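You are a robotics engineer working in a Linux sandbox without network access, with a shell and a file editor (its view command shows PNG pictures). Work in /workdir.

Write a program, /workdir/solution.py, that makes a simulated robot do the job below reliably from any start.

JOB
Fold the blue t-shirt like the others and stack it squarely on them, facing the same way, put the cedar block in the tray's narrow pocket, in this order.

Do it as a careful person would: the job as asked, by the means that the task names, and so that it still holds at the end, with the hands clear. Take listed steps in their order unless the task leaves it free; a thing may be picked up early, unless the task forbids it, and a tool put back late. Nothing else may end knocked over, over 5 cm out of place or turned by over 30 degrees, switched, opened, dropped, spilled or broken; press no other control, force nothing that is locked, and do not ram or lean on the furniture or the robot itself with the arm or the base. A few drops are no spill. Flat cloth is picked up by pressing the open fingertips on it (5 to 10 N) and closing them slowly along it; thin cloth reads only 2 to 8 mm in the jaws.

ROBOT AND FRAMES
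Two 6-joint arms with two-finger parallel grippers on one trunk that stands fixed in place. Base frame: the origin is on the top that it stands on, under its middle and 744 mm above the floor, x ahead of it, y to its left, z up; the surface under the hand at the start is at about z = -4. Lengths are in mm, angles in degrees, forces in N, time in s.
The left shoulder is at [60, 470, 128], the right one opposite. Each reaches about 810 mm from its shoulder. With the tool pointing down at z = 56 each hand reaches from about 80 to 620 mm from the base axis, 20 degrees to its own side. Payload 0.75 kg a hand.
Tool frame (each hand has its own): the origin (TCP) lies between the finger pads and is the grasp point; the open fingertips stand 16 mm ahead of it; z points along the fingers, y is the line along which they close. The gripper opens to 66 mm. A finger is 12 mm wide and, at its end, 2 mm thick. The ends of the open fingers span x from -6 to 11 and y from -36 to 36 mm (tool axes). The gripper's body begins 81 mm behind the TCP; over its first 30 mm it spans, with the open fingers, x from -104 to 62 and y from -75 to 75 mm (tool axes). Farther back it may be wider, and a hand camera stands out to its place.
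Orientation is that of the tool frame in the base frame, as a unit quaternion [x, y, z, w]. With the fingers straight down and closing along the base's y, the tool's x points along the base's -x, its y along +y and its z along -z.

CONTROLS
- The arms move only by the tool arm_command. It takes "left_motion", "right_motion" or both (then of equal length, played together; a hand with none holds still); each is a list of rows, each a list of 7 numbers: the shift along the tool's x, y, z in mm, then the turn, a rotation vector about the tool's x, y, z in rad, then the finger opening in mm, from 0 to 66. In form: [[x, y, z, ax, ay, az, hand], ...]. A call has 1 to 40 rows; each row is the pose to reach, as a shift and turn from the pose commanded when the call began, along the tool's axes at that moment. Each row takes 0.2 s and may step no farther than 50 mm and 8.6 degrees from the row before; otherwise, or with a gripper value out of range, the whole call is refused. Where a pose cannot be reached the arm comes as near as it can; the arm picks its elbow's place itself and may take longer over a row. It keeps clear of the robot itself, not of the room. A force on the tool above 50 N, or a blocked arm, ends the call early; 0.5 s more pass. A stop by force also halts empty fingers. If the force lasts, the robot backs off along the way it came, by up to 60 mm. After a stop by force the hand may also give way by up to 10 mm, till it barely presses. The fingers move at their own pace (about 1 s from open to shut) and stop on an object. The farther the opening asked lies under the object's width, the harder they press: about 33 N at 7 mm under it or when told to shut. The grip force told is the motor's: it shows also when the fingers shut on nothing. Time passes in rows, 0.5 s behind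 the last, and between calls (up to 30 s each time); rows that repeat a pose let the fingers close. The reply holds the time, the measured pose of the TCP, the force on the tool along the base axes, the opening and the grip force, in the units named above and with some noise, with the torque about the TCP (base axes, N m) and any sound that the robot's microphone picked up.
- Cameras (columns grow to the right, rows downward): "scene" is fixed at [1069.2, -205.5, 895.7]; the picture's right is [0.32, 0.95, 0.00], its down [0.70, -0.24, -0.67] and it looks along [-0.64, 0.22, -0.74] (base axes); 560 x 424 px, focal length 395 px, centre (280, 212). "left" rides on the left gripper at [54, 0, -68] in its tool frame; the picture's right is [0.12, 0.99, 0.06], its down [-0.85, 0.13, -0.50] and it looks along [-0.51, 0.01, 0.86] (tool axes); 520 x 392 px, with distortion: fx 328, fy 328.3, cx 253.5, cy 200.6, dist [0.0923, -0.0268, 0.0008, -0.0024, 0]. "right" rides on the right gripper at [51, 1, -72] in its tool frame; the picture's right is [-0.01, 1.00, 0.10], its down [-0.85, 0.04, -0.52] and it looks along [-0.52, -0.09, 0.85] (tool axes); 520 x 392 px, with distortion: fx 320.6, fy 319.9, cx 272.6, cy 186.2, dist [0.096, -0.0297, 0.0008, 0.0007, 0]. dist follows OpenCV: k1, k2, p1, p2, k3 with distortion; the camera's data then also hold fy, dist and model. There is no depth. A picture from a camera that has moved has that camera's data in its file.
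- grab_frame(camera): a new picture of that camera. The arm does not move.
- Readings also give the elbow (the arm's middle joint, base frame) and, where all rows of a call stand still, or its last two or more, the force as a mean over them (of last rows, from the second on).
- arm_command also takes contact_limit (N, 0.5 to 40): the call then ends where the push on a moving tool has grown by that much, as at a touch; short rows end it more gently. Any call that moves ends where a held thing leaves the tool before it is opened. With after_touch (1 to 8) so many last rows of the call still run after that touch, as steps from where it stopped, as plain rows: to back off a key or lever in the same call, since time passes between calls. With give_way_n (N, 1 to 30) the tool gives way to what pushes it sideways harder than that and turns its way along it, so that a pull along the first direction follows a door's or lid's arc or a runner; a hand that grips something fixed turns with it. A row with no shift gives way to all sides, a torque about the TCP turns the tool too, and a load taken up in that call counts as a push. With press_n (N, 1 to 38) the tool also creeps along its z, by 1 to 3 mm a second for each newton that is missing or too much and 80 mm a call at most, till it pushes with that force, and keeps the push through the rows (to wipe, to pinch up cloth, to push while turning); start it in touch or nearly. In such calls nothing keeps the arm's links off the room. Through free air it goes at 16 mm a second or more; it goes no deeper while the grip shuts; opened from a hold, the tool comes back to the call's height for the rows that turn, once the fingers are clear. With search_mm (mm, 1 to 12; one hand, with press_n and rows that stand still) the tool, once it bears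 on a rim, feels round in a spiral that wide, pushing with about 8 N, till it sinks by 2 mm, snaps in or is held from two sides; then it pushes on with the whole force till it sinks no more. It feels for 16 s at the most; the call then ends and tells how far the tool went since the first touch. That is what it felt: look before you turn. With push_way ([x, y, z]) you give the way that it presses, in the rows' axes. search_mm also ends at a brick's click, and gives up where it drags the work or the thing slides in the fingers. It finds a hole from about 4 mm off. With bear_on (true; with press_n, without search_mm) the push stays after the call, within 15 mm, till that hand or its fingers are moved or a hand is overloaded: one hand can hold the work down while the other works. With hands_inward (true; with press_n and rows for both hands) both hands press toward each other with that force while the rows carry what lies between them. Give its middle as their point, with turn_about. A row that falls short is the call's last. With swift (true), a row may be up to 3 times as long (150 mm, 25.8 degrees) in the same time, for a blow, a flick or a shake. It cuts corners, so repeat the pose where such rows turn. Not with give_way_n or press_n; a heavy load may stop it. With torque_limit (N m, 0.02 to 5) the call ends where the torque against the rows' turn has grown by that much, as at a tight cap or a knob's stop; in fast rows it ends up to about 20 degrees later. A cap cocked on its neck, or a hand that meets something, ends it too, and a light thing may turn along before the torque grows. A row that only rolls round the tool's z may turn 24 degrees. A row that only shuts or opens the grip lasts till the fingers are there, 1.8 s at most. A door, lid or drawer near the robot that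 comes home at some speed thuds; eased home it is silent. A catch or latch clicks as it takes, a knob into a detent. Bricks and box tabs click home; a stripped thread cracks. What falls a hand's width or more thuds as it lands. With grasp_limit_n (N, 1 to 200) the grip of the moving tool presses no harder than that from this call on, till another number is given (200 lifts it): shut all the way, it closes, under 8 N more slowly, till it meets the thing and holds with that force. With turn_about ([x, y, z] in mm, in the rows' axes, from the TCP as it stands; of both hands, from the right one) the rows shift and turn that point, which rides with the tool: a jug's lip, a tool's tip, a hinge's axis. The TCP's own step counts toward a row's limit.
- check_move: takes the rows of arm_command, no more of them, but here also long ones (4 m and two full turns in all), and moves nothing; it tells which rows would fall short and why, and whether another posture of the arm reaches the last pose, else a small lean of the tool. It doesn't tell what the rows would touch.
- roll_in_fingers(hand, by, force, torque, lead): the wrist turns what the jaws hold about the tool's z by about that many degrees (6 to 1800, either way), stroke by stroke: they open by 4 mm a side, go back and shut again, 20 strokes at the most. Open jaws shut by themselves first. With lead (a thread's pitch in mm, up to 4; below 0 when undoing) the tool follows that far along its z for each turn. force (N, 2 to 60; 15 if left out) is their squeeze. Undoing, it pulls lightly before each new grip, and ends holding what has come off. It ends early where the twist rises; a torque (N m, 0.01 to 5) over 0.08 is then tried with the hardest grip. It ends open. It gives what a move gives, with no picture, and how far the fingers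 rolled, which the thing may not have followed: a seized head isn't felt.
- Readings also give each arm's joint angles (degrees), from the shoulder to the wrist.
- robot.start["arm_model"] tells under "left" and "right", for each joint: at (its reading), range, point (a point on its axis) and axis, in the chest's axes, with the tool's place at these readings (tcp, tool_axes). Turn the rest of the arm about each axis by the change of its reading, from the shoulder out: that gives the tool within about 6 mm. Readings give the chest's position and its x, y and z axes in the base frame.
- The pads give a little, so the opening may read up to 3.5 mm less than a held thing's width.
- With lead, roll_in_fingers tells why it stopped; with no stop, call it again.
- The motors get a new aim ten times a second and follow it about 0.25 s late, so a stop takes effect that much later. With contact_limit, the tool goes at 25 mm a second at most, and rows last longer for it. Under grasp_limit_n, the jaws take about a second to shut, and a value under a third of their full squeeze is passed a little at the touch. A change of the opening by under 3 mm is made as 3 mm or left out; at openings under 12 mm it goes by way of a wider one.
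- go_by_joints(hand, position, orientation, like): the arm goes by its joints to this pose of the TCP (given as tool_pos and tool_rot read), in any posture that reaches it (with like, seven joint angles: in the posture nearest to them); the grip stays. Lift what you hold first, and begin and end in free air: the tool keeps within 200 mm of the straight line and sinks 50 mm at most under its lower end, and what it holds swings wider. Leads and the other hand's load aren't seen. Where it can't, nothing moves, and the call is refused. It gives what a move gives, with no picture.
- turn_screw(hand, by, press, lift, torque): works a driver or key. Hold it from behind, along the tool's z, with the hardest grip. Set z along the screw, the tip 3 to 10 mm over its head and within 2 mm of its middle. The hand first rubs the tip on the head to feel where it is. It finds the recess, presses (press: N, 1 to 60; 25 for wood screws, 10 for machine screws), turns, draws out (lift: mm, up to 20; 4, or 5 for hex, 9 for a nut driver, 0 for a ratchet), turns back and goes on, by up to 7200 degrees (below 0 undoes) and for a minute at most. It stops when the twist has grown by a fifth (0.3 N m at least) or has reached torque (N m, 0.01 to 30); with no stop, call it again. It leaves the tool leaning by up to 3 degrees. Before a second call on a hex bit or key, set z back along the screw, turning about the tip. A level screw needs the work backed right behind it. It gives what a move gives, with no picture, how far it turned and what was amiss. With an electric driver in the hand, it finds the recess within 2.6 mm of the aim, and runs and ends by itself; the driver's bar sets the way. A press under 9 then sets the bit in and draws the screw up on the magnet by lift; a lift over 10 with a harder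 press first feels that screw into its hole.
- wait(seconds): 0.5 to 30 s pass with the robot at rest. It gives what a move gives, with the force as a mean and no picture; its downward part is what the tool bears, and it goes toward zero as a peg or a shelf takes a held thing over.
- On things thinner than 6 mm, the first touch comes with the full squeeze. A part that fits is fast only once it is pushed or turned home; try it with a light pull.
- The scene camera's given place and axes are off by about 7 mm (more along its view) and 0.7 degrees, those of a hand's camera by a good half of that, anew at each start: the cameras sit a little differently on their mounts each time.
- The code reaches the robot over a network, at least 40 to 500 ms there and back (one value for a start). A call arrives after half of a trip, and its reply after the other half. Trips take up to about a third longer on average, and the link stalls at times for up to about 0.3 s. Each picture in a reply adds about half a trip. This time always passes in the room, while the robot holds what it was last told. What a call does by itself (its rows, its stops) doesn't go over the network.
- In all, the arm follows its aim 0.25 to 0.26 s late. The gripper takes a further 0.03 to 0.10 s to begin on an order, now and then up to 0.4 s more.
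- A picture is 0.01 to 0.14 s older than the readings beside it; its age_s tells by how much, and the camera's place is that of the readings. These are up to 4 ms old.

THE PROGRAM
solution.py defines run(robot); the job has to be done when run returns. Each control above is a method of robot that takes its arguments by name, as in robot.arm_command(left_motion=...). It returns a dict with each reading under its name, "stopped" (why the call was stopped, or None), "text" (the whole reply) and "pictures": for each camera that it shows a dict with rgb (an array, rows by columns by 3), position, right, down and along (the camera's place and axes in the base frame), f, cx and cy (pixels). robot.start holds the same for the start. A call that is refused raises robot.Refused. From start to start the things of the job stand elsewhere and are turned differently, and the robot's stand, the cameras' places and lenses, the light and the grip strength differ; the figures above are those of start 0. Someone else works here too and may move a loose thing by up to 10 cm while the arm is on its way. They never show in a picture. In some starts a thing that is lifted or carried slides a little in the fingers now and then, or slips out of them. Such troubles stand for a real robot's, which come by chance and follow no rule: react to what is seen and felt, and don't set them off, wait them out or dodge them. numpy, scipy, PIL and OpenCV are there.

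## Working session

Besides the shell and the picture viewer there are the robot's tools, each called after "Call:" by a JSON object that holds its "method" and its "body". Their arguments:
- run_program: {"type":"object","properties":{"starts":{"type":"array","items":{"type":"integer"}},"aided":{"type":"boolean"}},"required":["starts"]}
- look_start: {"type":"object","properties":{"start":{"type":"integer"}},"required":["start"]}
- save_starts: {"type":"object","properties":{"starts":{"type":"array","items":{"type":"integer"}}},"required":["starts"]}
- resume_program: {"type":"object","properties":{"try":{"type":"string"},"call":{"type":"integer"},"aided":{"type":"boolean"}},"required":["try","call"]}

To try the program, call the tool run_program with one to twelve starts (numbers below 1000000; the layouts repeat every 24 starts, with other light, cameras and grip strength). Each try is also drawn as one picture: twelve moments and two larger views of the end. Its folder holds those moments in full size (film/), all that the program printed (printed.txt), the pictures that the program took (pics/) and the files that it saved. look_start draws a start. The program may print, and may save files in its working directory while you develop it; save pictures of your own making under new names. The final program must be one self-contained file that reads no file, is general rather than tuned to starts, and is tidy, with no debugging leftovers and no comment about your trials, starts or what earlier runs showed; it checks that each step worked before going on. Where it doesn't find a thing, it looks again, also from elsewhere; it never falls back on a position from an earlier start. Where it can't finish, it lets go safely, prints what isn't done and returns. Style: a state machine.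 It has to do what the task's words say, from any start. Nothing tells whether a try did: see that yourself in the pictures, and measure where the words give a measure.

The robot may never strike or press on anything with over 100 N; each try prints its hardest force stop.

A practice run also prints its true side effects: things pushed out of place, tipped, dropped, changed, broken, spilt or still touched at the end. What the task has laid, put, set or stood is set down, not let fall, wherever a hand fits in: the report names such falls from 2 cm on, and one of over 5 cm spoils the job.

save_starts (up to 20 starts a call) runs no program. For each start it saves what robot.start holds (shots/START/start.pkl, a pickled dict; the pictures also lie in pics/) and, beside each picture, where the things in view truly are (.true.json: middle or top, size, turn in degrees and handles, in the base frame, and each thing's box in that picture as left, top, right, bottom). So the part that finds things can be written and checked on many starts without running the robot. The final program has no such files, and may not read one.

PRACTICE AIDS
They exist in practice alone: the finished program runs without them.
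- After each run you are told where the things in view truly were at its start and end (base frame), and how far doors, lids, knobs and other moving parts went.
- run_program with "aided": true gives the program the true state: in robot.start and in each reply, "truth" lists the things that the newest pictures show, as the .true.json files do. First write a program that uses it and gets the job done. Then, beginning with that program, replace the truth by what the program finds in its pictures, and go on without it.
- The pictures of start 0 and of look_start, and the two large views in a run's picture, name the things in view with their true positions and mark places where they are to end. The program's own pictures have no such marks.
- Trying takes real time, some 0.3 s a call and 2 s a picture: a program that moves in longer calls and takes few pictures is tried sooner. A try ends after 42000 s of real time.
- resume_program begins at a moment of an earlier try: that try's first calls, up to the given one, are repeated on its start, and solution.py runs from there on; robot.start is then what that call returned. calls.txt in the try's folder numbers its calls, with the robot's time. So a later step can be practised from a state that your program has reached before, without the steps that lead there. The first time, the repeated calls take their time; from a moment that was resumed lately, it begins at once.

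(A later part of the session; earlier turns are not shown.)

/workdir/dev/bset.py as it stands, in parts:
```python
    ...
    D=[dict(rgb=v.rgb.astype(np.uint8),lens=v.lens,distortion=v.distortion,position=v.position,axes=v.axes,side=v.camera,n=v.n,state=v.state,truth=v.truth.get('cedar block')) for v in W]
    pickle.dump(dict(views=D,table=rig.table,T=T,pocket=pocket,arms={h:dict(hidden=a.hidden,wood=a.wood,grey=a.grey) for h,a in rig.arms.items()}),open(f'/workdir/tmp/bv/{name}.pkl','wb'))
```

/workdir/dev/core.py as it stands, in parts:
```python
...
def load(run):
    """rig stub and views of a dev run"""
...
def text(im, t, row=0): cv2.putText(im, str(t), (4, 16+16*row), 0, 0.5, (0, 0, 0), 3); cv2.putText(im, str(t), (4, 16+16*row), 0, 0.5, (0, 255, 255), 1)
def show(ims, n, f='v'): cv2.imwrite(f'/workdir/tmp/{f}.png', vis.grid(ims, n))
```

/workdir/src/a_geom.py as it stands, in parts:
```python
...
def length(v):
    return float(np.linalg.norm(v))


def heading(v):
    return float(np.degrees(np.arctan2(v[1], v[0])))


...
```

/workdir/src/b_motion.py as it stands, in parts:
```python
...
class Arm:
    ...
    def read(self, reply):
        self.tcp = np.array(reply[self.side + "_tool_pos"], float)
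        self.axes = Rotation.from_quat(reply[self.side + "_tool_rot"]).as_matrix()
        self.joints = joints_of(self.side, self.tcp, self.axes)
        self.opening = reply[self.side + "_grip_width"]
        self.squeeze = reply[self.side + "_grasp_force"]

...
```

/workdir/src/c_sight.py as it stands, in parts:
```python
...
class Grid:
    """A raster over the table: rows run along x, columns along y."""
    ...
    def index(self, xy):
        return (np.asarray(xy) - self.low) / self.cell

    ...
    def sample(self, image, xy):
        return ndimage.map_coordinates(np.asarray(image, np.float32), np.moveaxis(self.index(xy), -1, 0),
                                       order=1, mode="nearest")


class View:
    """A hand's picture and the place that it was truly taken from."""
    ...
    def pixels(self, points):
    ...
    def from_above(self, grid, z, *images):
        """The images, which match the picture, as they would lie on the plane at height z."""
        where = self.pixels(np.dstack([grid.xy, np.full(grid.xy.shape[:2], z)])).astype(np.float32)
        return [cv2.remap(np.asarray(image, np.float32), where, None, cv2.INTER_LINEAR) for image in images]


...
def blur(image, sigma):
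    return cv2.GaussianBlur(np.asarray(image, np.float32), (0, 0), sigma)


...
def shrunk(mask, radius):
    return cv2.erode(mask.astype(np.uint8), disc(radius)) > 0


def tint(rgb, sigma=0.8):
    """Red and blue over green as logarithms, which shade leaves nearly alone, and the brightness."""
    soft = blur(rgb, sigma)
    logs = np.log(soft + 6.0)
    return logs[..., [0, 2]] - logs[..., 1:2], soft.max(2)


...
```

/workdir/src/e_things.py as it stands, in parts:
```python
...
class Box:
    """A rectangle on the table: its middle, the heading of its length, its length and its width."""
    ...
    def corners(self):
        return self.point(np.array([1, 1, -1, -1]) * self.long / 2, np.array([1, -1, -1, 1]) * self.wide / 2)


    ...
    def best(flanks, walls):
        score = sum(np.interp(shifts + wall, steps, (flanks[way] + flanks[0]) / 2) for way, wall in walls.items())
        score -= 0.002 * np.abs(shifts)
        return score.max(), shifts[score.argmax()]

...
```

```bash
cd /workdir/dev && cat > bcore.py <<'E'
from core import *
import core
def bload(f):
    D=pickle.load(open(f,'rb')); arms={h:types.SimpleNamespace(side=h,**a) for h,a in D['arms'].items()}; V=[]
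    for d in D['views']:
        v=View.__new__(View); vars(v).update(d); v.rgb=v.rgb.astype(np.float32); v.arm=arms[d['side']]; V.append(v)
    first=next((i for i,v in enumerate(V) if v.position[2]<280),len(V))
    return types.SimpleNamespace(name=f.split('/')[-1][:-4].replace('start',''),table=D['table'],T=D['T'],pocket=D['pocket'] and Box(**D['pocket']),V=V,search=V[:first],close=[v for v in V if v.position[2]<280])
def bfiles(g='*'): return sum([sorted(glob.glob('/workdir/tmp/bv/'+x+'.pkl')) for x in g.split(',')],[])
E
cat > u2.py <<'E'
from bcore import *
np.set_printoptions(precision=2)
ims=[];C=[]
for f in bfiles():
    R=bload(f); v=R.close[0]; t=np.array(R.T['centre']); p=v.pixels(np.r_[t[:2],R.table+21]); x,y=p.astype(int)
    if not(30<x<490 and 30<y<360): continue
    im=np.pad(v.rgb,((75,75),(75,75),(0,0)))[y:y+150,x:x+150]; im=cv2.resize(im.astype(np.uint8)[...,::-1].copy(),(112,112),interpolation=cv2.INTER_AREA); ims.append(im)
    c=tint(v.rgb,3)[0][y,x]; C.append(np.r_[c-v.arm.wood,c-v.arm.grey,v.arm.wood-v.arm.grey])
C=np.array(C); print(np.percentile(C,[0,2,10,50,90,98,100],axis=0))
show(ims,14)
E
python3 u2.py
```

```text
[[-0.05 -0.9  -0.04 -0.86 -0.21 -0.62]
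 [ 0.07 -0.33  0.1  -0.27 -0.15 -0.39]
 [ 0.14 -0.12  0.15 -0.08 -0.11 -0.3 ]
 [ 0.25  0.1   0.22  0.08 -0.02 -0.04]
 [ 0.38  0.44  0.33  0.23  0.05  0.15]
 [ 0.51  0.59  0.46  0.29  0.11  0.24]
 [ 0.61  0.8   0.52  0.33  0.16  0.32]]
```

View /workdir/tmp/v.png

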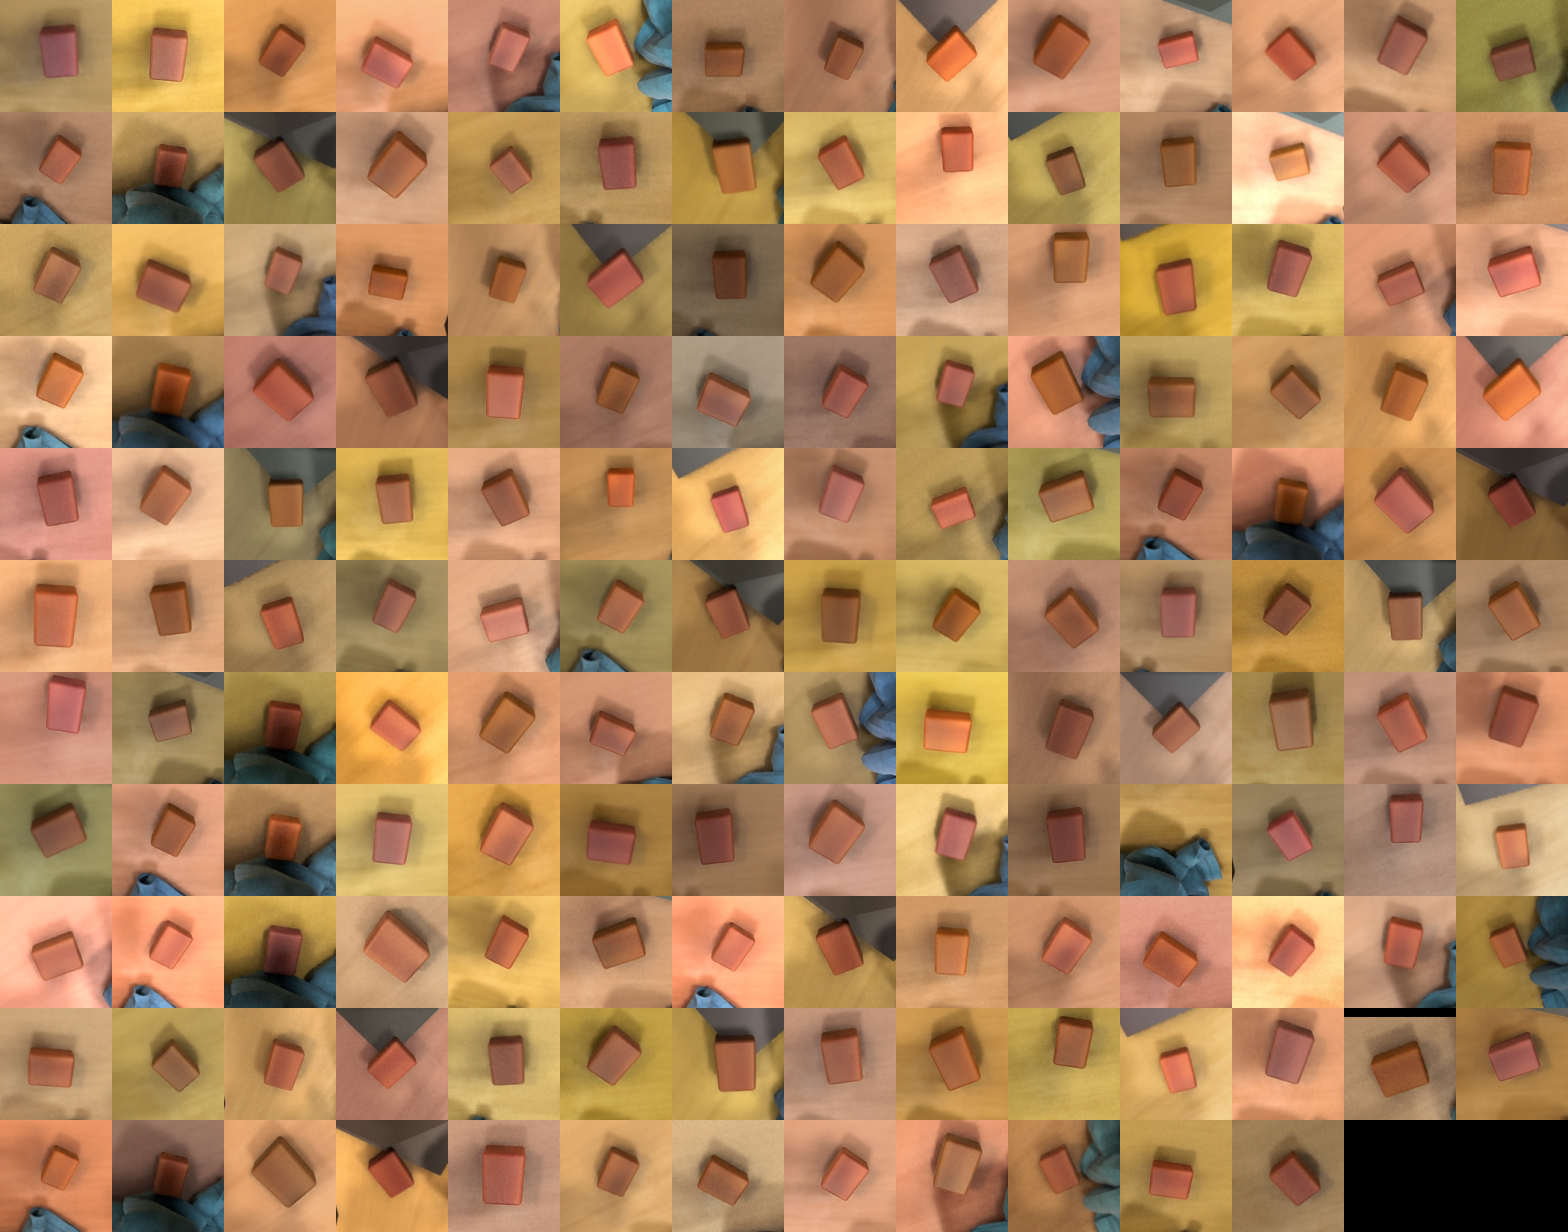

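```bash
cd /workdir/dev && cat > newblock.py <<'E'
BLOCK_LONG, BLOCK_WIDE, BLOCK_HIGH = 39.0, 29.0, 21.0
P=dict(g0=0.02,sig=0.8,warm=-0.12,spread=1.5)

def edge_map(view, grid, z):
    """Sharp edges from above, as complex numbers with twice their heading; and where the colour could be wood's."""
    warm = (tint(view.rgb)[0][..., 0] - view.arm.grey[0] > P['warm']) & ~view.arm.hidden
    logs = np.log(blur(view.rgb, P['sig']) + 12.0)
    steep = np.square(np.gradient(logs, axis=(0, 1))).sum((0, 3))
    logs, sharp, warm = view.from_above(grid, z, logs, steep / (steep + P['g0']**2) * ~view.arm.hidden, warm)
    ahead, aside = np.gradient(logs, axis=(0, 1))
    edges = ((aside - 1j * ahead)**2).sum(2)
    return sharp * edges / (np.abs(edges) + 1e-12), warm, sharp

def block_fits(view, grid, z, many=1):
    edges, warm, sharp = edge_map(view, grid, z + BLOCK_HIGH)
    edges = ndimage.gaussian_filter(edges, P['spread'] / grid.cell)
    inside = shrunk(warm > 0.5, 11 / grid.cell) & (blur(np.abs(edges), 14/grid.cell) > 0.08)
    m=int(30/grid.cell); inside[:m]=inside[-m:]=inside[:,:m]=inside[:,-m:]=False
    places = np.flatnonzero(inside)
    if not len(places): return []
    S=[]; angles=np.arange(0,180,7.5)
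    for angle in angles:
        c=Box(np.zeros(2),angle,BLOCK_LONG,BLOCK_WIDE).corners()
        rim=np.round(np.linspace(c,np.roll(c,1,0),12)[1:-1]/grid.cell).astype(int)@[edges.shape[1],1]
        along=(edges*np.exp(-2j*np.radians(angle))).real.astype(np.float32).ravel()
        sides=along[places[:,None,None]+rim].mean(1)*[1,-1,1,-1]
        S.append(sides.clip(0).prod(1)**.25)
    S=np.array(S); best=S.max(0); xy=grid.xy.reshape(-1,2)[places]; out=[]
    for _ in range(many):
        i=best.argmax(); out.append((best[i],Box(xy[i],angles[S[:,i].argmax()],BLOCK_LONG,BLOCK_WIDE))); best[np.linalg.norm(xy-xy[i],axis=1)<40]=0
    return out
E
cat > u3.py <<'E'
from bcore import *
import time
exec(open('newblock.py').read())
for a in sys.argv[3:]: k,v=a.split('='); P[k]=float(v)
grid = Grid((-100, -750), (750, 750), 2.0); O=[]
for f in bfiles(sys.argv[2])[int(sys.argv[1])::2]:
    R=bload(f); t=np.array(R.T['centre'][:2]); t0=time.time()
    S=[(s,length(b.middle-t),b.middle,v.n) for v in R.search for s,b in block_fits(v,grid,R.table,2)]
    F=max([x for x in S if x[1]>=30],key=lambda x:x[0])
    print(f"{R.name} {len(R.search)} {max([x[0] for x in S if x[1]<30],default=0):.2f} {F[0]:.2f}",F[2].round(),F[3],f"{(time.time()-t0)/len(R.search):.1f}s",flush=True)
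E
(python3 u3.py 0 '06[17]*' > ../tmp/o0.txt & python3 u3.py 1 '06[17]*' > ../tmp/o1.txt; wait); sort ../tmp/o[01].txt
```

```text
061_5031 2 0.62 0.43 [ 402. -368.] 57 0.1s
061_5037 2 0.80 0.46 [ 524. -344.] 57 0.3s
061_6000 2 0.00 0.79 [300. 446.] 56 0.3s
061_6001 2 0.85 0.35 [ 700. -598.] 57 0.2s
061_6002 2 0.65 0.33 [ 666. -394.] 57 0.3s
061_6003 2 0.75 0.56 [ 580. -476.] 57 0.2s
061_6005 4 0.72 0.41 [ 438. -514.] 57 0.3s
061_6007 6 0.66 0.76 [428. 390.] 63 0.5s
061_6008 2 0.76 0.41 [ 582. -464.] 57 0.3s
061_6009 4 0.73 0.51 [  44. -612.] 60 0.3s
067_6031 2 0.64 0.47 [ 382. -324.] 57 0.3s
067_6032 2 0.77 0.49 [ 584. -464.] 57 0.2s
067_6033 6 0.70 0.85 [252. 270.] 63 0.4s
067_6034 6 0.83 0.56 [ 316. -636.] 62 0.4s
067_6035 2 0.81 0.44 [ 258. -506.] 57 0.3s
067_6036 2 0.77 0.55 [ 504. -318.] 57 0.3s
067_6037 2 0.70 0.57 [ 662. -516.] 57 0.3s
067_6038 2 0.72 0.51 [688. 482.] 56 0.3s
067_6039 8 0.70 0.59 [338. 300.] 63 0.4s
067_6040 2 0.71 0.44 [ 540. -452.] 57 0.2s
067_6041 2 0.77 0.51 [ 486. -360.] 57 0.3s
067_6042 2 0.74 0.40 [424. 352.] 56 0.2s
```

```bash
cd /workdir/dev && cat > u3.py <<'E'
from bcore import *
import time
from multiprocessing import Pool
cv2.setNumThreads(1)
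exec(open('newblock.py').read())
for a in sys.argv[2:]: k,v=a.split('='); P[k]=float(v)
grid = Grid((-100, -750), (750, 750), 2.0)
def crop(R,s,b,v):
    g=Grid(b.middle-50,b.middle+50,.7); im=np.ascontiguousarray(v.from_above(g,R.table+21,v.rgb)[0].astype(np.uint8)[...,::-1])
    for c in b.corners(): dot(im,g,c,(0,255,0),1)
    text(im,f'{s:.2f} {R.name[4:]} {v.n}'); return im
def one(f):
    R=bload(f); t=np.array(R.T['centre'][:2])
    S=[(s,b,v) for v in R.search for s,b in block_fits(v,grid,R.table,2)]
    S.sort(key=lambda x:-x[0])
    T=[x for x in S if length(x[1].middle-t)<50] or S[-1:]; F=[x for x in S if length(x[1].middle-t)>=50]
    return (T[0][0],crop(R,*T[0])),(F[0][0],crop(R,*F[0])),R.name
O=Pool(2).map(one,bfiles(sys.argv[1]))
T=sorted([o[0] for o in O],key=lambda x:x[0]); F=sorted([o[1] for o in O],key=lambda x:-x[0])
np.set_printoptions(precision=2)
print(np.percentile([t[0] for t in T],[0,2,10,50]),np.percentile([t[0] for t in F],[50,90,95,98,100]))
print([(o[2],round(float(o[0][0]-o[1][0]),2)) for o in O if o[0][0]-o[1][0]<0.15])
show([x[1] for x in T[:20]+F[:30]],10)
E
time python3 u3.py '*'
```

```text
[0.32 0.62 0.67 0.75] [0.47 0.58 0.61 0.63 0.79]
[('033_13', 0.13), ('033_15', 0.08), ('034_99', 0.07), ('041_126', 0.13), ('042_1008', -0.34), ('048_3020', 0.15), ('050_3006', 0.11), ('054_4031', 0.12), ('056_4010', -0.02), ('056_4021', 0.14), ('056_4028', 0.12), ('061_6000', -0.48), ('061_6007', 0.13), ('063_6012', 0.15), ('063_6013', 0.12), ('067_6037', 0.14), ('067_6039', 0.13)]
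real	1m10.119s
user	2m11.664s
sys	0m2.268s
```

View /workdir/tmp/v.png

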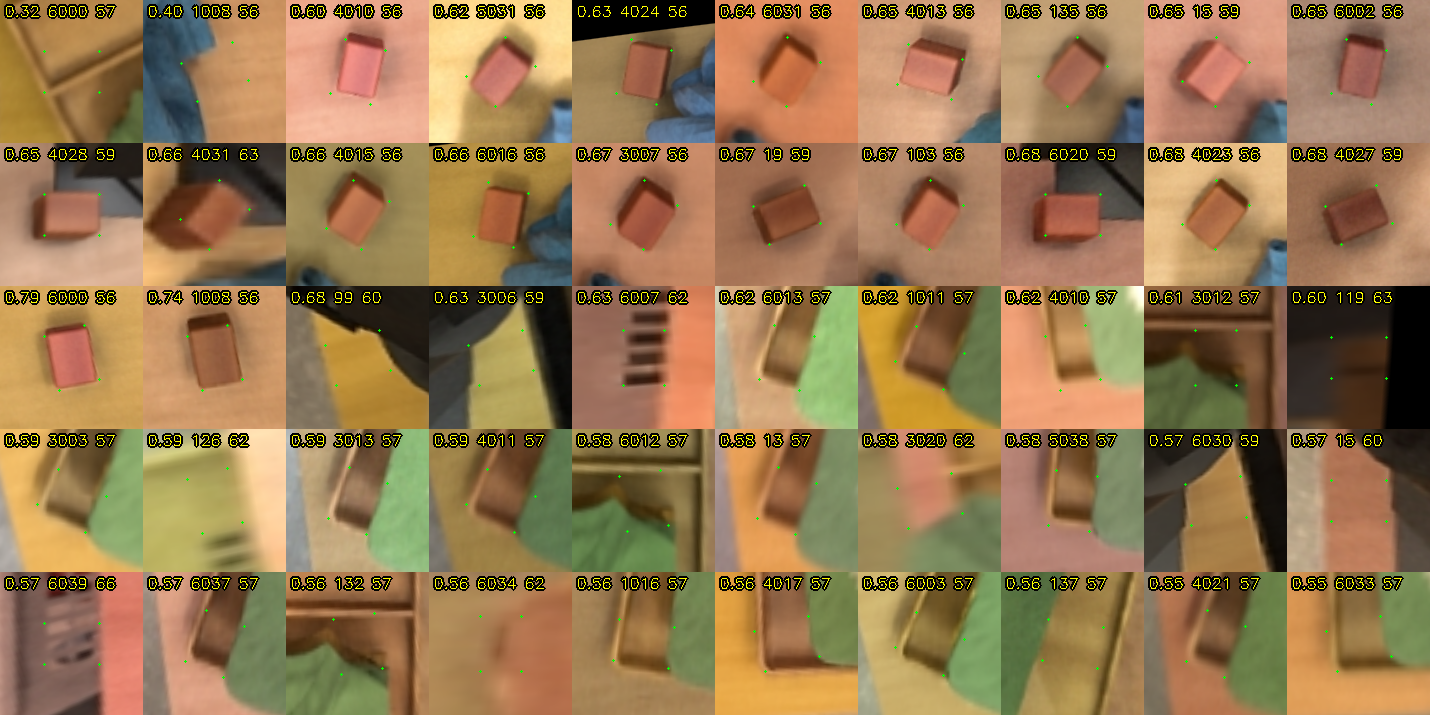

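```bash
cd /workdir/dev && cat > newblock.py <<'E'
BLOCK_LONG, BLOCK_WIDE, BLOCK_HIGH = 38.0, 28.0, 21.0
P=dict(g0=0.02,sig=0.8,warm=-0.12,spread=1.2,h=21)
from scipy.optimize import minimize

def edge_map(view, grid, z):
    """Sharp edges from above, as complex numbers with twice their heading."""
    logs = np.log(blur(view.rgb, P['sig']) + 12.0)
    steep = np.square(np.gradient(logs, axis=(0, 1))).sum((0, 3)) * ~view.arm.hidden
    logs, sharp = view.from_above(grid, z, logs, steep / (steep + P['g0']**2))
    ahead, aside = np.gradient(logs, axis=(0, 1))
    edges = ((aside - 1j * ahead)**2).sum(2)
    return ndimage.gaussian_filter(sharp * edges / (np.abs(edges) + 1e-12), P['spread'] / grid.cell), sharp

def rim(box, n=12):
    c=box.corners(); return np.linspace(c,np.roll(c,1,0),n)[1:-1]

def block_fits(view, grid, z, many=1):
    edges, sharp = edge_map(view, grid, z + P['h'])
    colour=tint(view.rgb)[0]
    warm, red, bare = view.from_above(grid, z + P['h'], (colour[..., 0] - view.arm.grey[0] > P['warm']) & ~view.arm.hidden, colour[...,0]-view.arm.wood[0], (np.linalg.norm(colour-view.arm.wood,axis=2)<.16)& ~view.arm.hidden)
    inside = shrunk(warm > 0.5, 11 / grid.cell) & (blur(np.abs(edges), 14/grid.cell) > 0.08)
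    m=int(30/grid.cell); inside[:m]=inside[-m:]=inside[:,:m]=inside[:,-m:]=False
    places = np.flatnonzero(inside)
    if not len(places): return []
    S=[]; angles=np.arange(0,180,7.5)
    for angle in angles:
        r=np.round(rim(Box(np.zeros(2),angle,BLOCK_LONG,BLOCK_WIDE))/grid.cell).astype(int)@[edges.shape[1],1]
        along=(edges*np.exp(-2j*np.radians(angle))).real.astype(np.float32).ravel()
        sides=along[places[:,None,None]+r].mean(1)*[1,-1,1,-1]
        S.append(sides.clip(0).prod(1)**.25)
    S=np.array(S); best=S.max(0); xy=grid.xy.reshape(-1,2)[places]; out=[]
    def sides(b):
        return (ndimage.map_coordinates(edges,np.moveaxis(grid.index(rim(b)),-1,0),order=1).mean(0)*np.exp(-2j*np.radians(b.angle))).real*[1,-1,1,-1]
    def cost(x):
        return -sides(Box(x[:2],*x[2:])).clip(0.01).prod()**.25*np.exp(-((x[3]-BLOCK_LONG)**2+(x[4]-BLOCK_WIDE)**2)/2/12**2)
    for _ in range(many):
        i=best.argmax(); x=np.r_[xy[i],angles[S[:,i].argmax()],BLOCK_LONG,BLOCK_WIDE]
        r=minimize(cost,x,method='Nelder-Mead',options=dict(initial_simplex=x+np.r_[np.zeros((1,5)),np.eye(5)*2],xatol=.2,fatol=.01))
        b=Box(r.x[:2],*r.x[2:])
        ring=rim(replace(b,long=b.long+40,wide=b.wide+40)); core_=rim(replace(b,long=b.long-18,wide=b.wide-18))
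        out.append((-r.fun,b,np.array([-r.fun,best[i],sides(b).min(),grid.sample(sharp,ring).mean(),grid.sample(sharp,core_).mean(),grid.sample(red,core_).mean(),grid.sample(bare,ring).mean(),b.long,b.wide]))); best[np.linalg.norm(xy-xy[i],axis=1)<40]=0
    return out
E
cat > u3.py <<'E'
from bcore import *
from multiprocessing import Pool
cv2.setNumThreads(1)
exec(open('newblock.py').read())
for a in sys.argv[2:]: k,v=a.split('='); P[k]=float(v)
grid = Grid((-100, -750), (750, 750), 2.0)
def crop(R,b,v):
    g=Grid(b.middle-50,b.middle+50,.7); im=np.ascontiguousarray(v.from_above(g,R.table+21,v.rgb)[0].astype(np.uint8)[...,::-1])
    for c in b.corners(): dot(im,g,c,(0,255,0),1)
    text(im,f'{R.name[4:]} {v.n}'); return im
def one(f):
    R=bload(f); t=np.array(R.T['centre'][:2])
    S=[(s,b,x,v) for v in R.search for s,b,x in block_fits(v,grid,R.table,4)]
    if R.name in('061_6000','042_1008'): t=max(S,key=lambda s:s[0])[1].middle
    return [(R.name,length(b.middle-t)<45,x,crop(R,b,v),v.n) for s,b,x,v in S]
O=sum(Pool(2).map(one,bfiles(sys.argv[1])),[])
pickle.dump(O,open('../tmp/cands.pkl','wb'))
E
cat > u4.py <<'E'
from bcore import *
np.set_printoptions(precision=2)
O=pickle.load(open('../tmp/cands.pkl','rb')); X=np.array([o[2] for o in O]); y=np.array([o[1] for o in O]); N=np.array([o[0] for o in O])
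print(np.percentile(X[y&(X[:,0]>.6)],[0,2,10,50,90,98,100],axis=0)); print(np.percentile(X[~y&(X[:,0]>.5)],[0,2,10,50,90,98,100],axis=0))
s,c,m,ring,inner,red,bare,L,W=X.T
for name,S in dict(s=s,m=m,ring=s*(1-.5*ring),ri=s*(1-.5*ring)*(1-.5*inner),bare=s*(1-.5*ring)*(1-.5*inner)*(.8+.2*bare),red=s*(1-.5*ring)*(1-.5*inner)+red.clip(0,.15),red2=s*(1-.5*ring)+red.clip(0,.15)).items():
    T=np.array([S[(N==n)&y].max() for n in np.unique(N)]); F=np.array([S[(N==n)&~y].max() for n in np.unique(N)])
    print(name,np.percentile(T,[0,2,10,50]),np.percentile(F,[50,90,98,100]),np.sort(T-F)[:5])
ims=[]
for i in [np.flatnonzero((N==n)&y)[S[(N==n)&y].argmax()] for n in np.unique(N)[np.argsort(T)[:20]]]+list(np.flatnonzero(~y)[np.argsort(-S[~y])[:20]]):
    im=O[i][3].copy(); text(im,f'{S[i]:.2f}',7); ims.append(im)
show(ims,10)
E
time python3 u3.py '*'; python3 u4.py
```

```text
[[ 0.62  0.    0.36  0.15  0.24 -0.03  0.   33.31 25.23]
 [ 0.65  0.    0.44  0.21  0.3   0.07  0.22 34.99 25.64]
 [ 0.74  0.66  0.62  0.32  0.37  0.15  0.6  35.91 26.18]
 [ 0.81  0.78  0.74  0.47  0.5   0.26  1.   37.84 27.49]
 [ 0.85  0.84  0.82  0.64  0.81  0.39  1.   39.38 28.82]
 [ 0.88  0.86  0.84  0.92  0.95  0.52  1.   40.48 29.32]
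 [ 0.89  0.89  0.87  0.96  0.97  0.81  1.   40.8  29.86]]
[[ 0.5   0.21  0.19  0.43  0.18 -0.22  0.   33.17 22.14]
 [ 0.5   0.38  0.2   0.47  0.26 -0.12  0.   33.63 23.67]
 [ 0.51  0.43  0.25  0.52  0.39 -0.05  0.01 35.22 25.46]
 [ 0.54  0.51  0.34  0.68  0.81  0.03  0.37 37.38 27.58]
 [ 0.65  0.6   0.49  0.86  0.98  0.17  0.68 40.25 30.15]
 [ 0.69  0.66  0.61  0.95  0.99  0.41  0.88 41.69 31.24]
 [ 0.81  0.79  0.72  0.98  1.    0.84  1.   43.74 31.73]]
s [0.7  0.74 0.76 0.81] [0.54 0.66 0.69 0.81] [-0.05  0.09  0.09  0.09  0.09]
m [0.53 0.62 0.68 0.75] [0.36 0.5  0.6  0.72] [-0.02  0.04  0.09  0.09  0.14]
ring [0.43 0.47 0.54 0.62] [0.36 0.46 0.51 0.61] [-0.1  -0.01  0.    0.04  0.07]
ri [0.26 0.27 0.37 0.46] [0.26 0.33 0.36 0.41] [-0.03 -0.01 -0.01  0.    0.01]
bare [0.22 0.23 0.34 0.45] [0.23 0.28 0.32 0.33] [-0.04 -0.02  0.    0.02  0.03]
red [0.41 0.42 0.51 0.61] [0.31 0.39 0.42 0.48] [0.02 0.02 0.03 0.05 0.07]
red2 [0.58 0.61 0.69 0.76] [0.44 0.56 0.61 0.76] [-0.07 -0.01  0.05  0.11  0.12]
real	1m19.653s
user	2m29.822s
sys	0m3.693s
```

View /workdir/tmp/v.png

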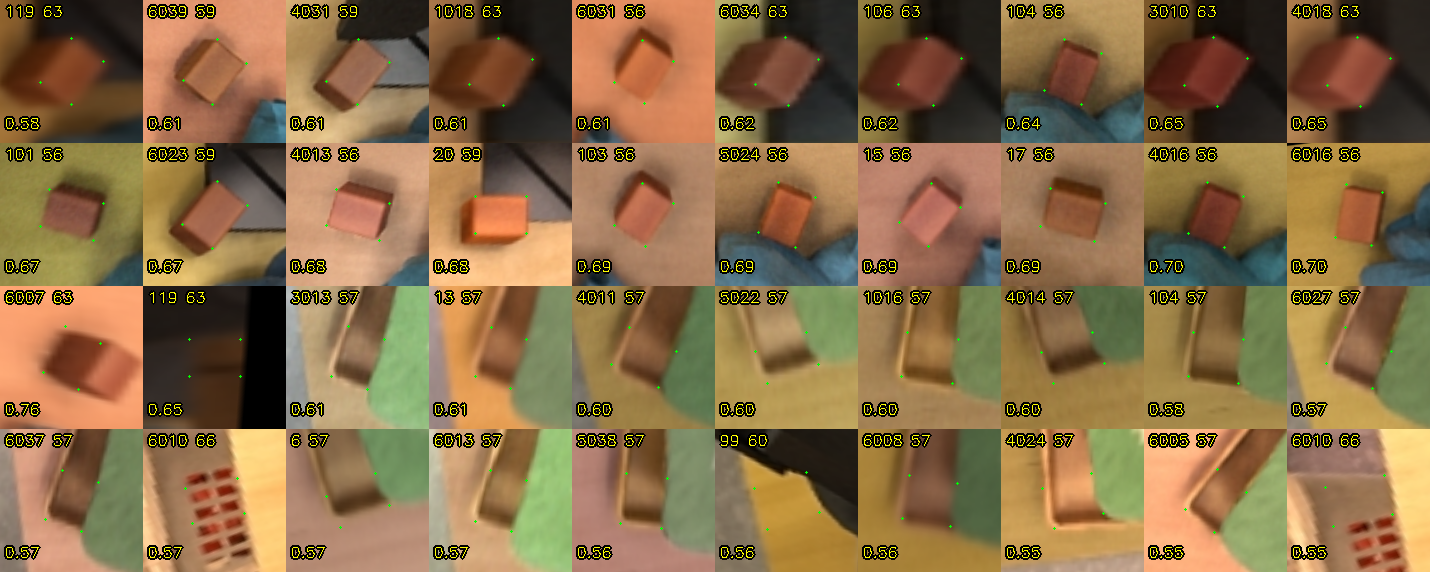

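```bash
cd /workdir/dev && for g in 0.03 0.045; do echo g0=$g; python3 u3.py '*' g0=$g; python3 u4.py | tail -7; done
```

```text
g0=0.03
s [0.66 0.71 0.73 0.78] [0.49 0.63 0.66 0.81] [-0.07  0.07  0.08  0.1   0.11]
m [0.52 0.57 0.65 0.71] [0.33 0.47 0.55 0.72] [-0.04  0.04  0.09  0.11  0.14]
ring [0.44 0.48 0.57 0.64] [0.35 0.48 0.52 0.66] [-0.09 -0.04  0.05  0.07  0.1 ]
ri [0.29 0.31 0.43 0.54] [0.26 0.32 0.37 0.42] [0.01 0.03 0.04 0.05 0.07]
bare [0.25 0.27 0.41 0.53] [0.23 0.28 0.34 0.38] [-0.    0.02  0.04  0.05  0.07]
red [0.44 0.46 0.57 0.68] [0.32 0.4  0.45 0.54] [0.04 0.06 0.07 0.11 0.12]
red2 [0.59 0.63 0.72 0.79] [0.42 0.56 0.63 0.81] [-0.06 -0.04  0.1   0.11  0.11]
g0=0.045
s [0.6  0.63 0.67 0.73] [0.45 0.59 0.63 0.8 ] [-0.04  0.03  0.05  0.07  0.08]
m [0.4  0.5  0.55 0.65] [0.29 0.43 0.52 0.72] [-0.03  0.07  0.09  0.09  0.1 ]
ring [0.44 0.5  0.56 0.64] [0.34 0.48 0.52 0.69] [-0.06 -0.02  0.08  0.09  0.09]
ri [0.34 0.36 0.48 0.58] [0.25 0.31 0.36 0.46] [0.04 0.09 0.1  0.11 0.11]
bare [0.3  0.31 0.46 0.57] [0.23 0.29 0.32 0.45] [0.05 0.08 0.09 0.1  0.1 ]
red [0.49 0.51 0.63 0.72] [0.32 0.42 0.47 0.61] [0.07 0.09 0.13 0.14 0.16]
red2 [0.59 0.64 0.71 0.78] [0.41 0.57 0.64 0.84] [-0.03 -0.02  0.09  0.1   0.1 ]
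```

```bash
cd /workdir && cp src/e_things.py tmp/e_things_065.py && cat src/a_geom.py && grep -n "block_in\|block_near\|find_block\|clearest_block\|block_shapes" src/*.py
```

```text
"""Folds the blue t-shirt onto the pile in the tray, then puts the cedar block in the tray's narrow pocket.

The states of Job, in their usual order:
    gauge, survey                      calibrate both arms on the table's grain, measure the tray and the pile
    park_block                         set the block aside, out of the shirt's way
    draw_out, spread, lay_flat, halve  open the shirt and fold it in half; inspect picks each of these by what it sees
    fetch_tray, stack, smooth          slide the pile within reach of both hands and lay the shirt on it, sides under
    check_stack, return_tray           measure the stack and slide the tray back to its place
    place_block                        set the block down in the pocket

Lengths are in mm and angles in degrees, in the base frame.
"""

from collections import Counter
from contextlib import suppress
from copy import copy
from dataclasses import dataclass, field, replace
from itertools import product

import cv2
import numpy as np
from scipy import ndimage
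from scipy.optimize import least_squares
from scipy.spatial.transform import Rotation

SIDES = ("left", "right")
SIGN = {"left": 1.0, "right": -1.0}


class Trouble(Exception):
    """A step did not go as it should."""


# ---------------------------------------------------------------- geometry

UPPER_ARM, FOREARM, HAND, FINGERTIP = 305.94, 300.0, 199.7, 16.0
ELBOW_BEND = np.radians(11.31)
WRIST_REACH = 580.0
WRIST_FOLD = 116.0


def unit(v):
    v = np.asarray(v, float)
    return v / np.maximum(np.linalg.norm(v, axis=-1, keepdims=True), 1e-9)


def length(v):
    return float(np.linalg.norm(v))


def heading(v):
    return float(np.degrees(np.arctan2(v[1], v[0])))


def toward(angle):
    return np.array([np.cos(np.radians(angle)), np.sin(np.radians(angle))])


def wrap(angle, middle=0.0, period=360.0):
    return (angle - middle + period / 2) % period + middle - period / 2


def at(xy, z):
    return np.array([xy[0], xy[1], z], float)


def turn(degrees):
    return Rotation.from_rotvec(np.radians(degrees)).as_matrix()


def shoulder(side):
    return np.array([60.0, 470.0 * SIGN[side], 128.0])


def tool_axes(yaw, lean=(0.0, 0.0)):
    """Fingers down and turned by yaw, then pointed aside by lean (degrees along x and y)."""
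    return turn([lean[1], -lean[0], 0.0]) @ turn([0.0, 0.0, yaw]) @ np.diag([-1.0, 1.0, -1.0])


def joints_of(side, tcp, axes):
    wrist = tcp - HAND * axes[:, 2] - shoulder(side)
    swing = np.arctan2(wrist[1], wrist[0])
    cosine = np.clip((wrist @ wrist - UPPER_ARM**2 - FOREARM**2) / (2 * UPPER_ARM * FOREARM), -1, 1)
    elbow = np.arccos(cosine)
    pitch = (np.arctan2(np.hypot(*wrist[:2]), wrist[2])
             - np.arctan2(FOREARM * np.sin(elbow), UPPER_ARM + FOREARM * cosine))
    m = Rotation.from_euler("ZY", [swing, pitch + elbow]).as_matrix().T @ axes
    return np.degrees([swing, pitch - ELBOW_BEND, elbow + ELBOW_BEND, np.arctan2(m[1, 2], m[0, 2]),
                       np.arccos(np.clip(m[2, 2], -1, 1)), np.arctan2(m[2, 1], -m[2, 0])])


def pose_of(side, joints):
    """The TCP and the tool's axes for one set of joint angles, or for a stack of them."""
    q = np.moveaxis(np.radians(joints), -1, 0)
    upper = Rotation.from_euler("ZY", np.stack([q[0], q[1] + ELBOW_BEND], -1)).as_matrix()
    fore = Rotation.from_euler("ZY", np.stack([q[0], q[1] + q[2]], -1)).as_matrix()
    axes = fore @ Rotation.from_euler("ZYZ", np.stack(q[3:], -1)).as_matrix()
    return shoulder(side) + UPPER_ARM * upper[..., 2] + FOREARM * fore[..., 2] + HAND * axes[..., 2], axes


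def reaches(side, tip, axes):
    tcp = tip - FINGERTIP * axes[:, 2]
    return (length(tcp - HAND * axes[:, 2] - shoulder(side)) <= WRIST_REACH
            and joints_of(side, tcp, axes)[4] <= WRIST_FOLD)


src/e_things.py:40:def block_shapes(view, grid, z, ground):
src/e_things.py:66:def clearest_block(shapes, least):
src/e_things.py:73:def find_block(rig, views, tried):
src/e_things.py:77:              for view in views for score, box in block_shapes(view, grid, rig.table, view.arm.wood))
src/e_things.py:78:    return clearest_block(shapes, 0.66 - 0.026 * len(views))
src/e_things.py:81:def block_near(rig, view, xy):
src/e_things.py:82:    return clearest_block(block_shapes(view, Grid(xy - 150, xy + 150, 1.0), rig.table, view.arm.wood), 0.3)
src/e_things.py:85:def block_in(rig, view, pocket):
src/e_things.py:89:    return clearest_block(block_shapes(view, grid, z, floor), 0.3)
src/g_look.py:63:            return block_in(rig, view, pocket) if pocket else block_near(rig, view, near), view
src/h_hands.py:91:    shift = block_near(rig, rig.look(side), near).middle - near
src/j_job.py:89:            last = search(self.rig, find_block, self.searched)
```

```bash
cd /workdir && cat src/b_motion.py
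```

```text
# ---------------------------------------------------------------- the arms

WIDE = 66.0
LOW_CAMERA = 34.0  # the lean from which a hand's camera comes down on the cloth
JOINT_FRICTION = np.array([0.25, 0.52, 0.6, 0.35, 0.2, 0.4])


@dataclass(frozen=True)
class Pose:
    """Where the fingertips truly are to be, how the tool is turned, and the opening."""
    tip: np.ndarray
    yaw: float
    grip: float
    lean: np.ndarray = field(default_factory=lambda: np.zeros(2))

    def but(self, **changes):
        return replace(self, **changes)

    def shifted(self, xy=(0.0, 0.0), z=0.0):
        return self.but(tip=self.tip + at(xy, z))

    def blend(self, other, part):
        return Pose(*(a + (b - a) * part for a, b in zip(vars(self).values(), vars(other).values())))


class Arm:
    """One arm: what it was told, what it reads, and how its readings err."""

    def __init__(self, side, reply):
        self.side = side
        self.error = np.zeros(15)
        self.slip = np.zeros(6)
        self.hidden = self.grey = self.wood = None
        self.misses = 0
        self.read(reply)
        self.restart(self.opening)

    def read(self, reply):
        self.tcp = np.array(reply[self.side + "_tool_pos"], float)
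        self.axes = Rotation.from_quat(reply[self.side + "_tool_rot"]).as_matrix()
        self.joints = joints_of(self.side, self.tcp, self.axes)
        self.opening = reply[self.side + "_grip_width"]
        self.squeeze = reply[self.side + "_grasp_force"]

    def misreading(self, joints, error=None):
        """True less read joint angles: fixed offsets and the links' flex."""
        error = self.error if error is None else error
        q = np.moveaxis(np.radians(joints), -1, 0)
        zero = np.zeros_like(q[0])
        reach = 0.6 * (np.sin(q[1] + ELBOW_BEND) + np.sin(q[1] + q[2]))
        return error[:6] + np.stack([zero, error[6] * reach, zero, error[7] * np.sin(q[3]),
                                     error[8] * np.sin(q[1] + q[2] + q[4]), zero], -1)

    def lag(self, joints):
        """Read less commanded joint angles: sag and friction."""
        upper, fore = np.sin(np.radians(joints[1]) + ELBOW_BEND), np.sin(np.radians(joints[1] + joints[2]))
        return np.array([0.0, 0.65 * (upper + fore), 0.72 * fore, 0.0, 0.0, 0.0]) - JOINT_FRICTION * self.slip

    @property
    def tip(self):
        tcp, axes = pose_of(self.side, self.joints + self.misreading(self.joints))
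        return tcp + FINGERTIP * axes[:, 2]

    def restart(self, grip):
        """Takes the pose that is read as the one that was meant."""
        axes = pose_of(self.side, self.joints + self.misreading(self.joints))[1]
        lean = unit(axes[:2, 2]) * np.degrees(np.arccos(np.clip(-axes[2, 2], -1, 1)))
        yaw = heading(-(turn([-lean[1], lean[0], 0.0]) @ axes)[:2, 0])
        self.pose = Pose(self.tip, wrap(yaw, self.joints[0]), grip, lean)
        self.aim = self.joints
        self.command = pose_of(self.side, self.joints - self.lag(self.joints))

    def reachable(self, pose):
        """The pose, leaned away from the shoulder as far as it takes to reach it."""
        outward = unit((pose.tip - shoulder(self.side))[:2])
        for extra in range(85):
            if reaches(self.side, pose.tip, tool_axes(pose.yaw, pose.lean + extra * outward)):
                return pose.but(lean=pose.lean + extra * outward)
        raise Trouble(f"the {self.side} hand cannot reach {np.round(pose.tip)}")

    def command_for(self, pose):
        """The command that brings the fingertips to pose, coming from the one before."""
        axes = tool_axes(pose.yaw, pose.lean)
        joints = joints_of(self.side, pose.tip - FINGERTIP * axes[:, 2], axes)
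        joints = joints - self.misreading(joints)
        self.slip = np.clip(self.slip + np.clip(wrap(joints - self.aim) / 0.6, -1, 1), -1, 1)
        self.aim = joints
        return pose_of(self.side, joints - self.lag(joints))

    def row(self, place, axes, grip):
        """A command as the robot takes it: from the last one, in the tool's axes."""
        origin, frame = self.command
        twist = Rotation.from_matrix(frame.T @ axes).as_rotvec()
        return np.r_[frame.T @ (place - origin), twist, np.clip(grip, 0, WIDE)].tolist()

    def level(self, tip, grip, yaw, slant, bank):
        """The pose at tip nearest to yaw and to the lean slant, with the line of closing tilted by bank."""
        yaw = wrap(yaw, heading((tip - shoulder(self.side))[:2]))
        choices = product(range(-75, 76, 5), range(-34, 51, 2))
        for swing, lean in sorted(choices, key=lambda c: np.hypot(1.5 * c[0], c[1] - slant) + 8 * max(c[1] - LOW_CAMERA, 0)):
            pose = Pose(tip, yaw + swing, grip, lean * toward(yaw + swing) + bank * toward(yaw + swing - 90))
            if reaches(self.side, tip + [0, 0, 30], tool_axes(pose.yaw, pose.lean)):
                return pose
        raise Trouble(f"the {self.side} hand cannot reach {np.round(tip)}")


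class Rig:
    """Both arms and the cameras."""

    def __init__(self, robot):
        self.robot = robot
        self.arms = {side: Arm(side, robot.start) for side in SIDES}
        self.left, self.right = self.arms.values()
        self.table = -4.0

    def spot(self, xy, height=0.0):
        return at(xy, self.table + height)

    def look(self, side):
        return View(self.robot.grab_frame(camera=side)["pictures"][side], self.arms[side])

    def swing(self, side, pose):
        """Takes a hand through free air to pose by its joints, with the elbow up."""
        arm = self.arms[side]
        pose = arm.reachable(pose.but(grip=arm.pose.grip))
        place, axes = arm.command_for(pose)
        like = np.insert(arm.aim * [-SIGN[side], 1, 1, -SIGN[side], 1, -SIGN[side]], 2, 0.0)
        reply = self.robot.go_by_joints(hand=side, position=place.tolist(), like=like.tolist(),
                                        orientation=Rotation.from_matrix(axes).as_quat().tolist())
        arm.read(reply)
        if reply["stopped"]:
            arm.restart(pose.grip)
            raise Trouble(f"a move ended early: {reply['stopped']}")
        arm.pose, arm.command = pose, (place, axes)

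    def is_clear(self, side, poses):
        """Whether the arm can pass through poses and keep some room to the robot itself."""
        arm = copy(self.arms[side])
        half_turned = arm.pose.but(yaw=(arm.pose.yaw + poses[0].yaw) / 2)
        poses = [half_turned] + [pose.shifted(6 * unit((shoulder(side) - pose.tip)[:2]), -6) for pose in poses]
        rows = [arm.row(*arm.command_for(arm.reachable(pose)), pose.grip) for pose in poses]
        return "short" not in self.robot.check_move(**{side + "_motion": rows})["text"]

    def move(self, ways, pace=42.0, trim=True, **options):
        """Moves the hands together through their lists of poses, pace mm a row at most."""
        rows = {side: [] for side in ways}
        for goals in zip(*ways.values()):
            legs = {side: (self.arms[side].pose, self.arms[side].reachable(goal)) for side, goal in zip(ways, goals)}
            count = int(np.ceil(max(max(length(b.tip - a.tip) / pace, 1.0,
                                        np.hypot(b.yaw - a.yaw, length(b.lean - a.lean)) / 7.5)
                                    for a, b in legs.values())))
            for k in range(1, count + 1):
                self._extend(rows, {side: self.arms[side].reachable(a.blend(b, k / count))
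                                    for side, (a, b) in legs.items()})
        count = len(next(iter(rows.values())))
        for first in range(0, count, 40):
            reply = self._send({side: r[first:first + 40] for side, r in rows.items()}, options)
            if reply["stopped"]:
                return reply
        for arm in (self.arms[side] for side in ways):
            place, axes = arm.command
            if "press_n" in options:
                creep = axes[:, 2] * ((arm.tcp - place) @ axes[:, 2] + 1.0)
                arm.command = place + creep, axes
                arm.pose = arm.pose.but(tip=arm.pose.tip + creep)
            elif trim:
                arm.command = place + 0.7 * np.clip(arm.tip - arm.pose.tip, -12, 12), axes
        return reply

    def _extend(self, rows, poses):
        """Adds the rows that lead to poses, each within the robot's step limits."""
        steps = {}
        for side, pose in poses.items():
            arm = self.arms[side]
            place, axes = rows[side][-1][:2] if rows[side] else arm.command
            new_place, new_axes = arm.command_for(pose)
            twist = np.degrees(Rotation.from_matrix(axes.T @ new_axes).as_rotvec())
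            steps[side] = place, axes, new_place - place, twist
            arm.pose = pose
        count = 1 + int(max(max(length(shift) / 49.5, length(twist) / 8.5) for _, _, shift, twist in steps.values()))
        for side, (place, axes, shift, twist) in steps.items():
            rows[side] += [(place + shift * k / count, axes @ turn(twist * k / count), poses[side].grip)
                           for k in range(1, count + 1)]

    def _send(self, rows, options):
        motions = {side + "_motion": [self.arms[side].row(*step) for step in way] for side, way in rows.items()}
        reply = self.robot.arm_command(**motions, **options)
        short = "out of reach" in reply["text"]
        for arm in self.arms.values():
            arm.read(reply)
        for side, way in rows.items():
            arm = self.arms[side]
            if reply["stopped"] or short:
                arm.restart(0.0 if arm.squeeze > 5 else arm.opening)
            else:
                arm.command = way[-1][:2]
        if short or (reply["stopped"] and "contact_limit" not in options):
            raise Trouble(f"a move ended early: {reply['stopped'] or 'out of reach'}")
        return reply
```

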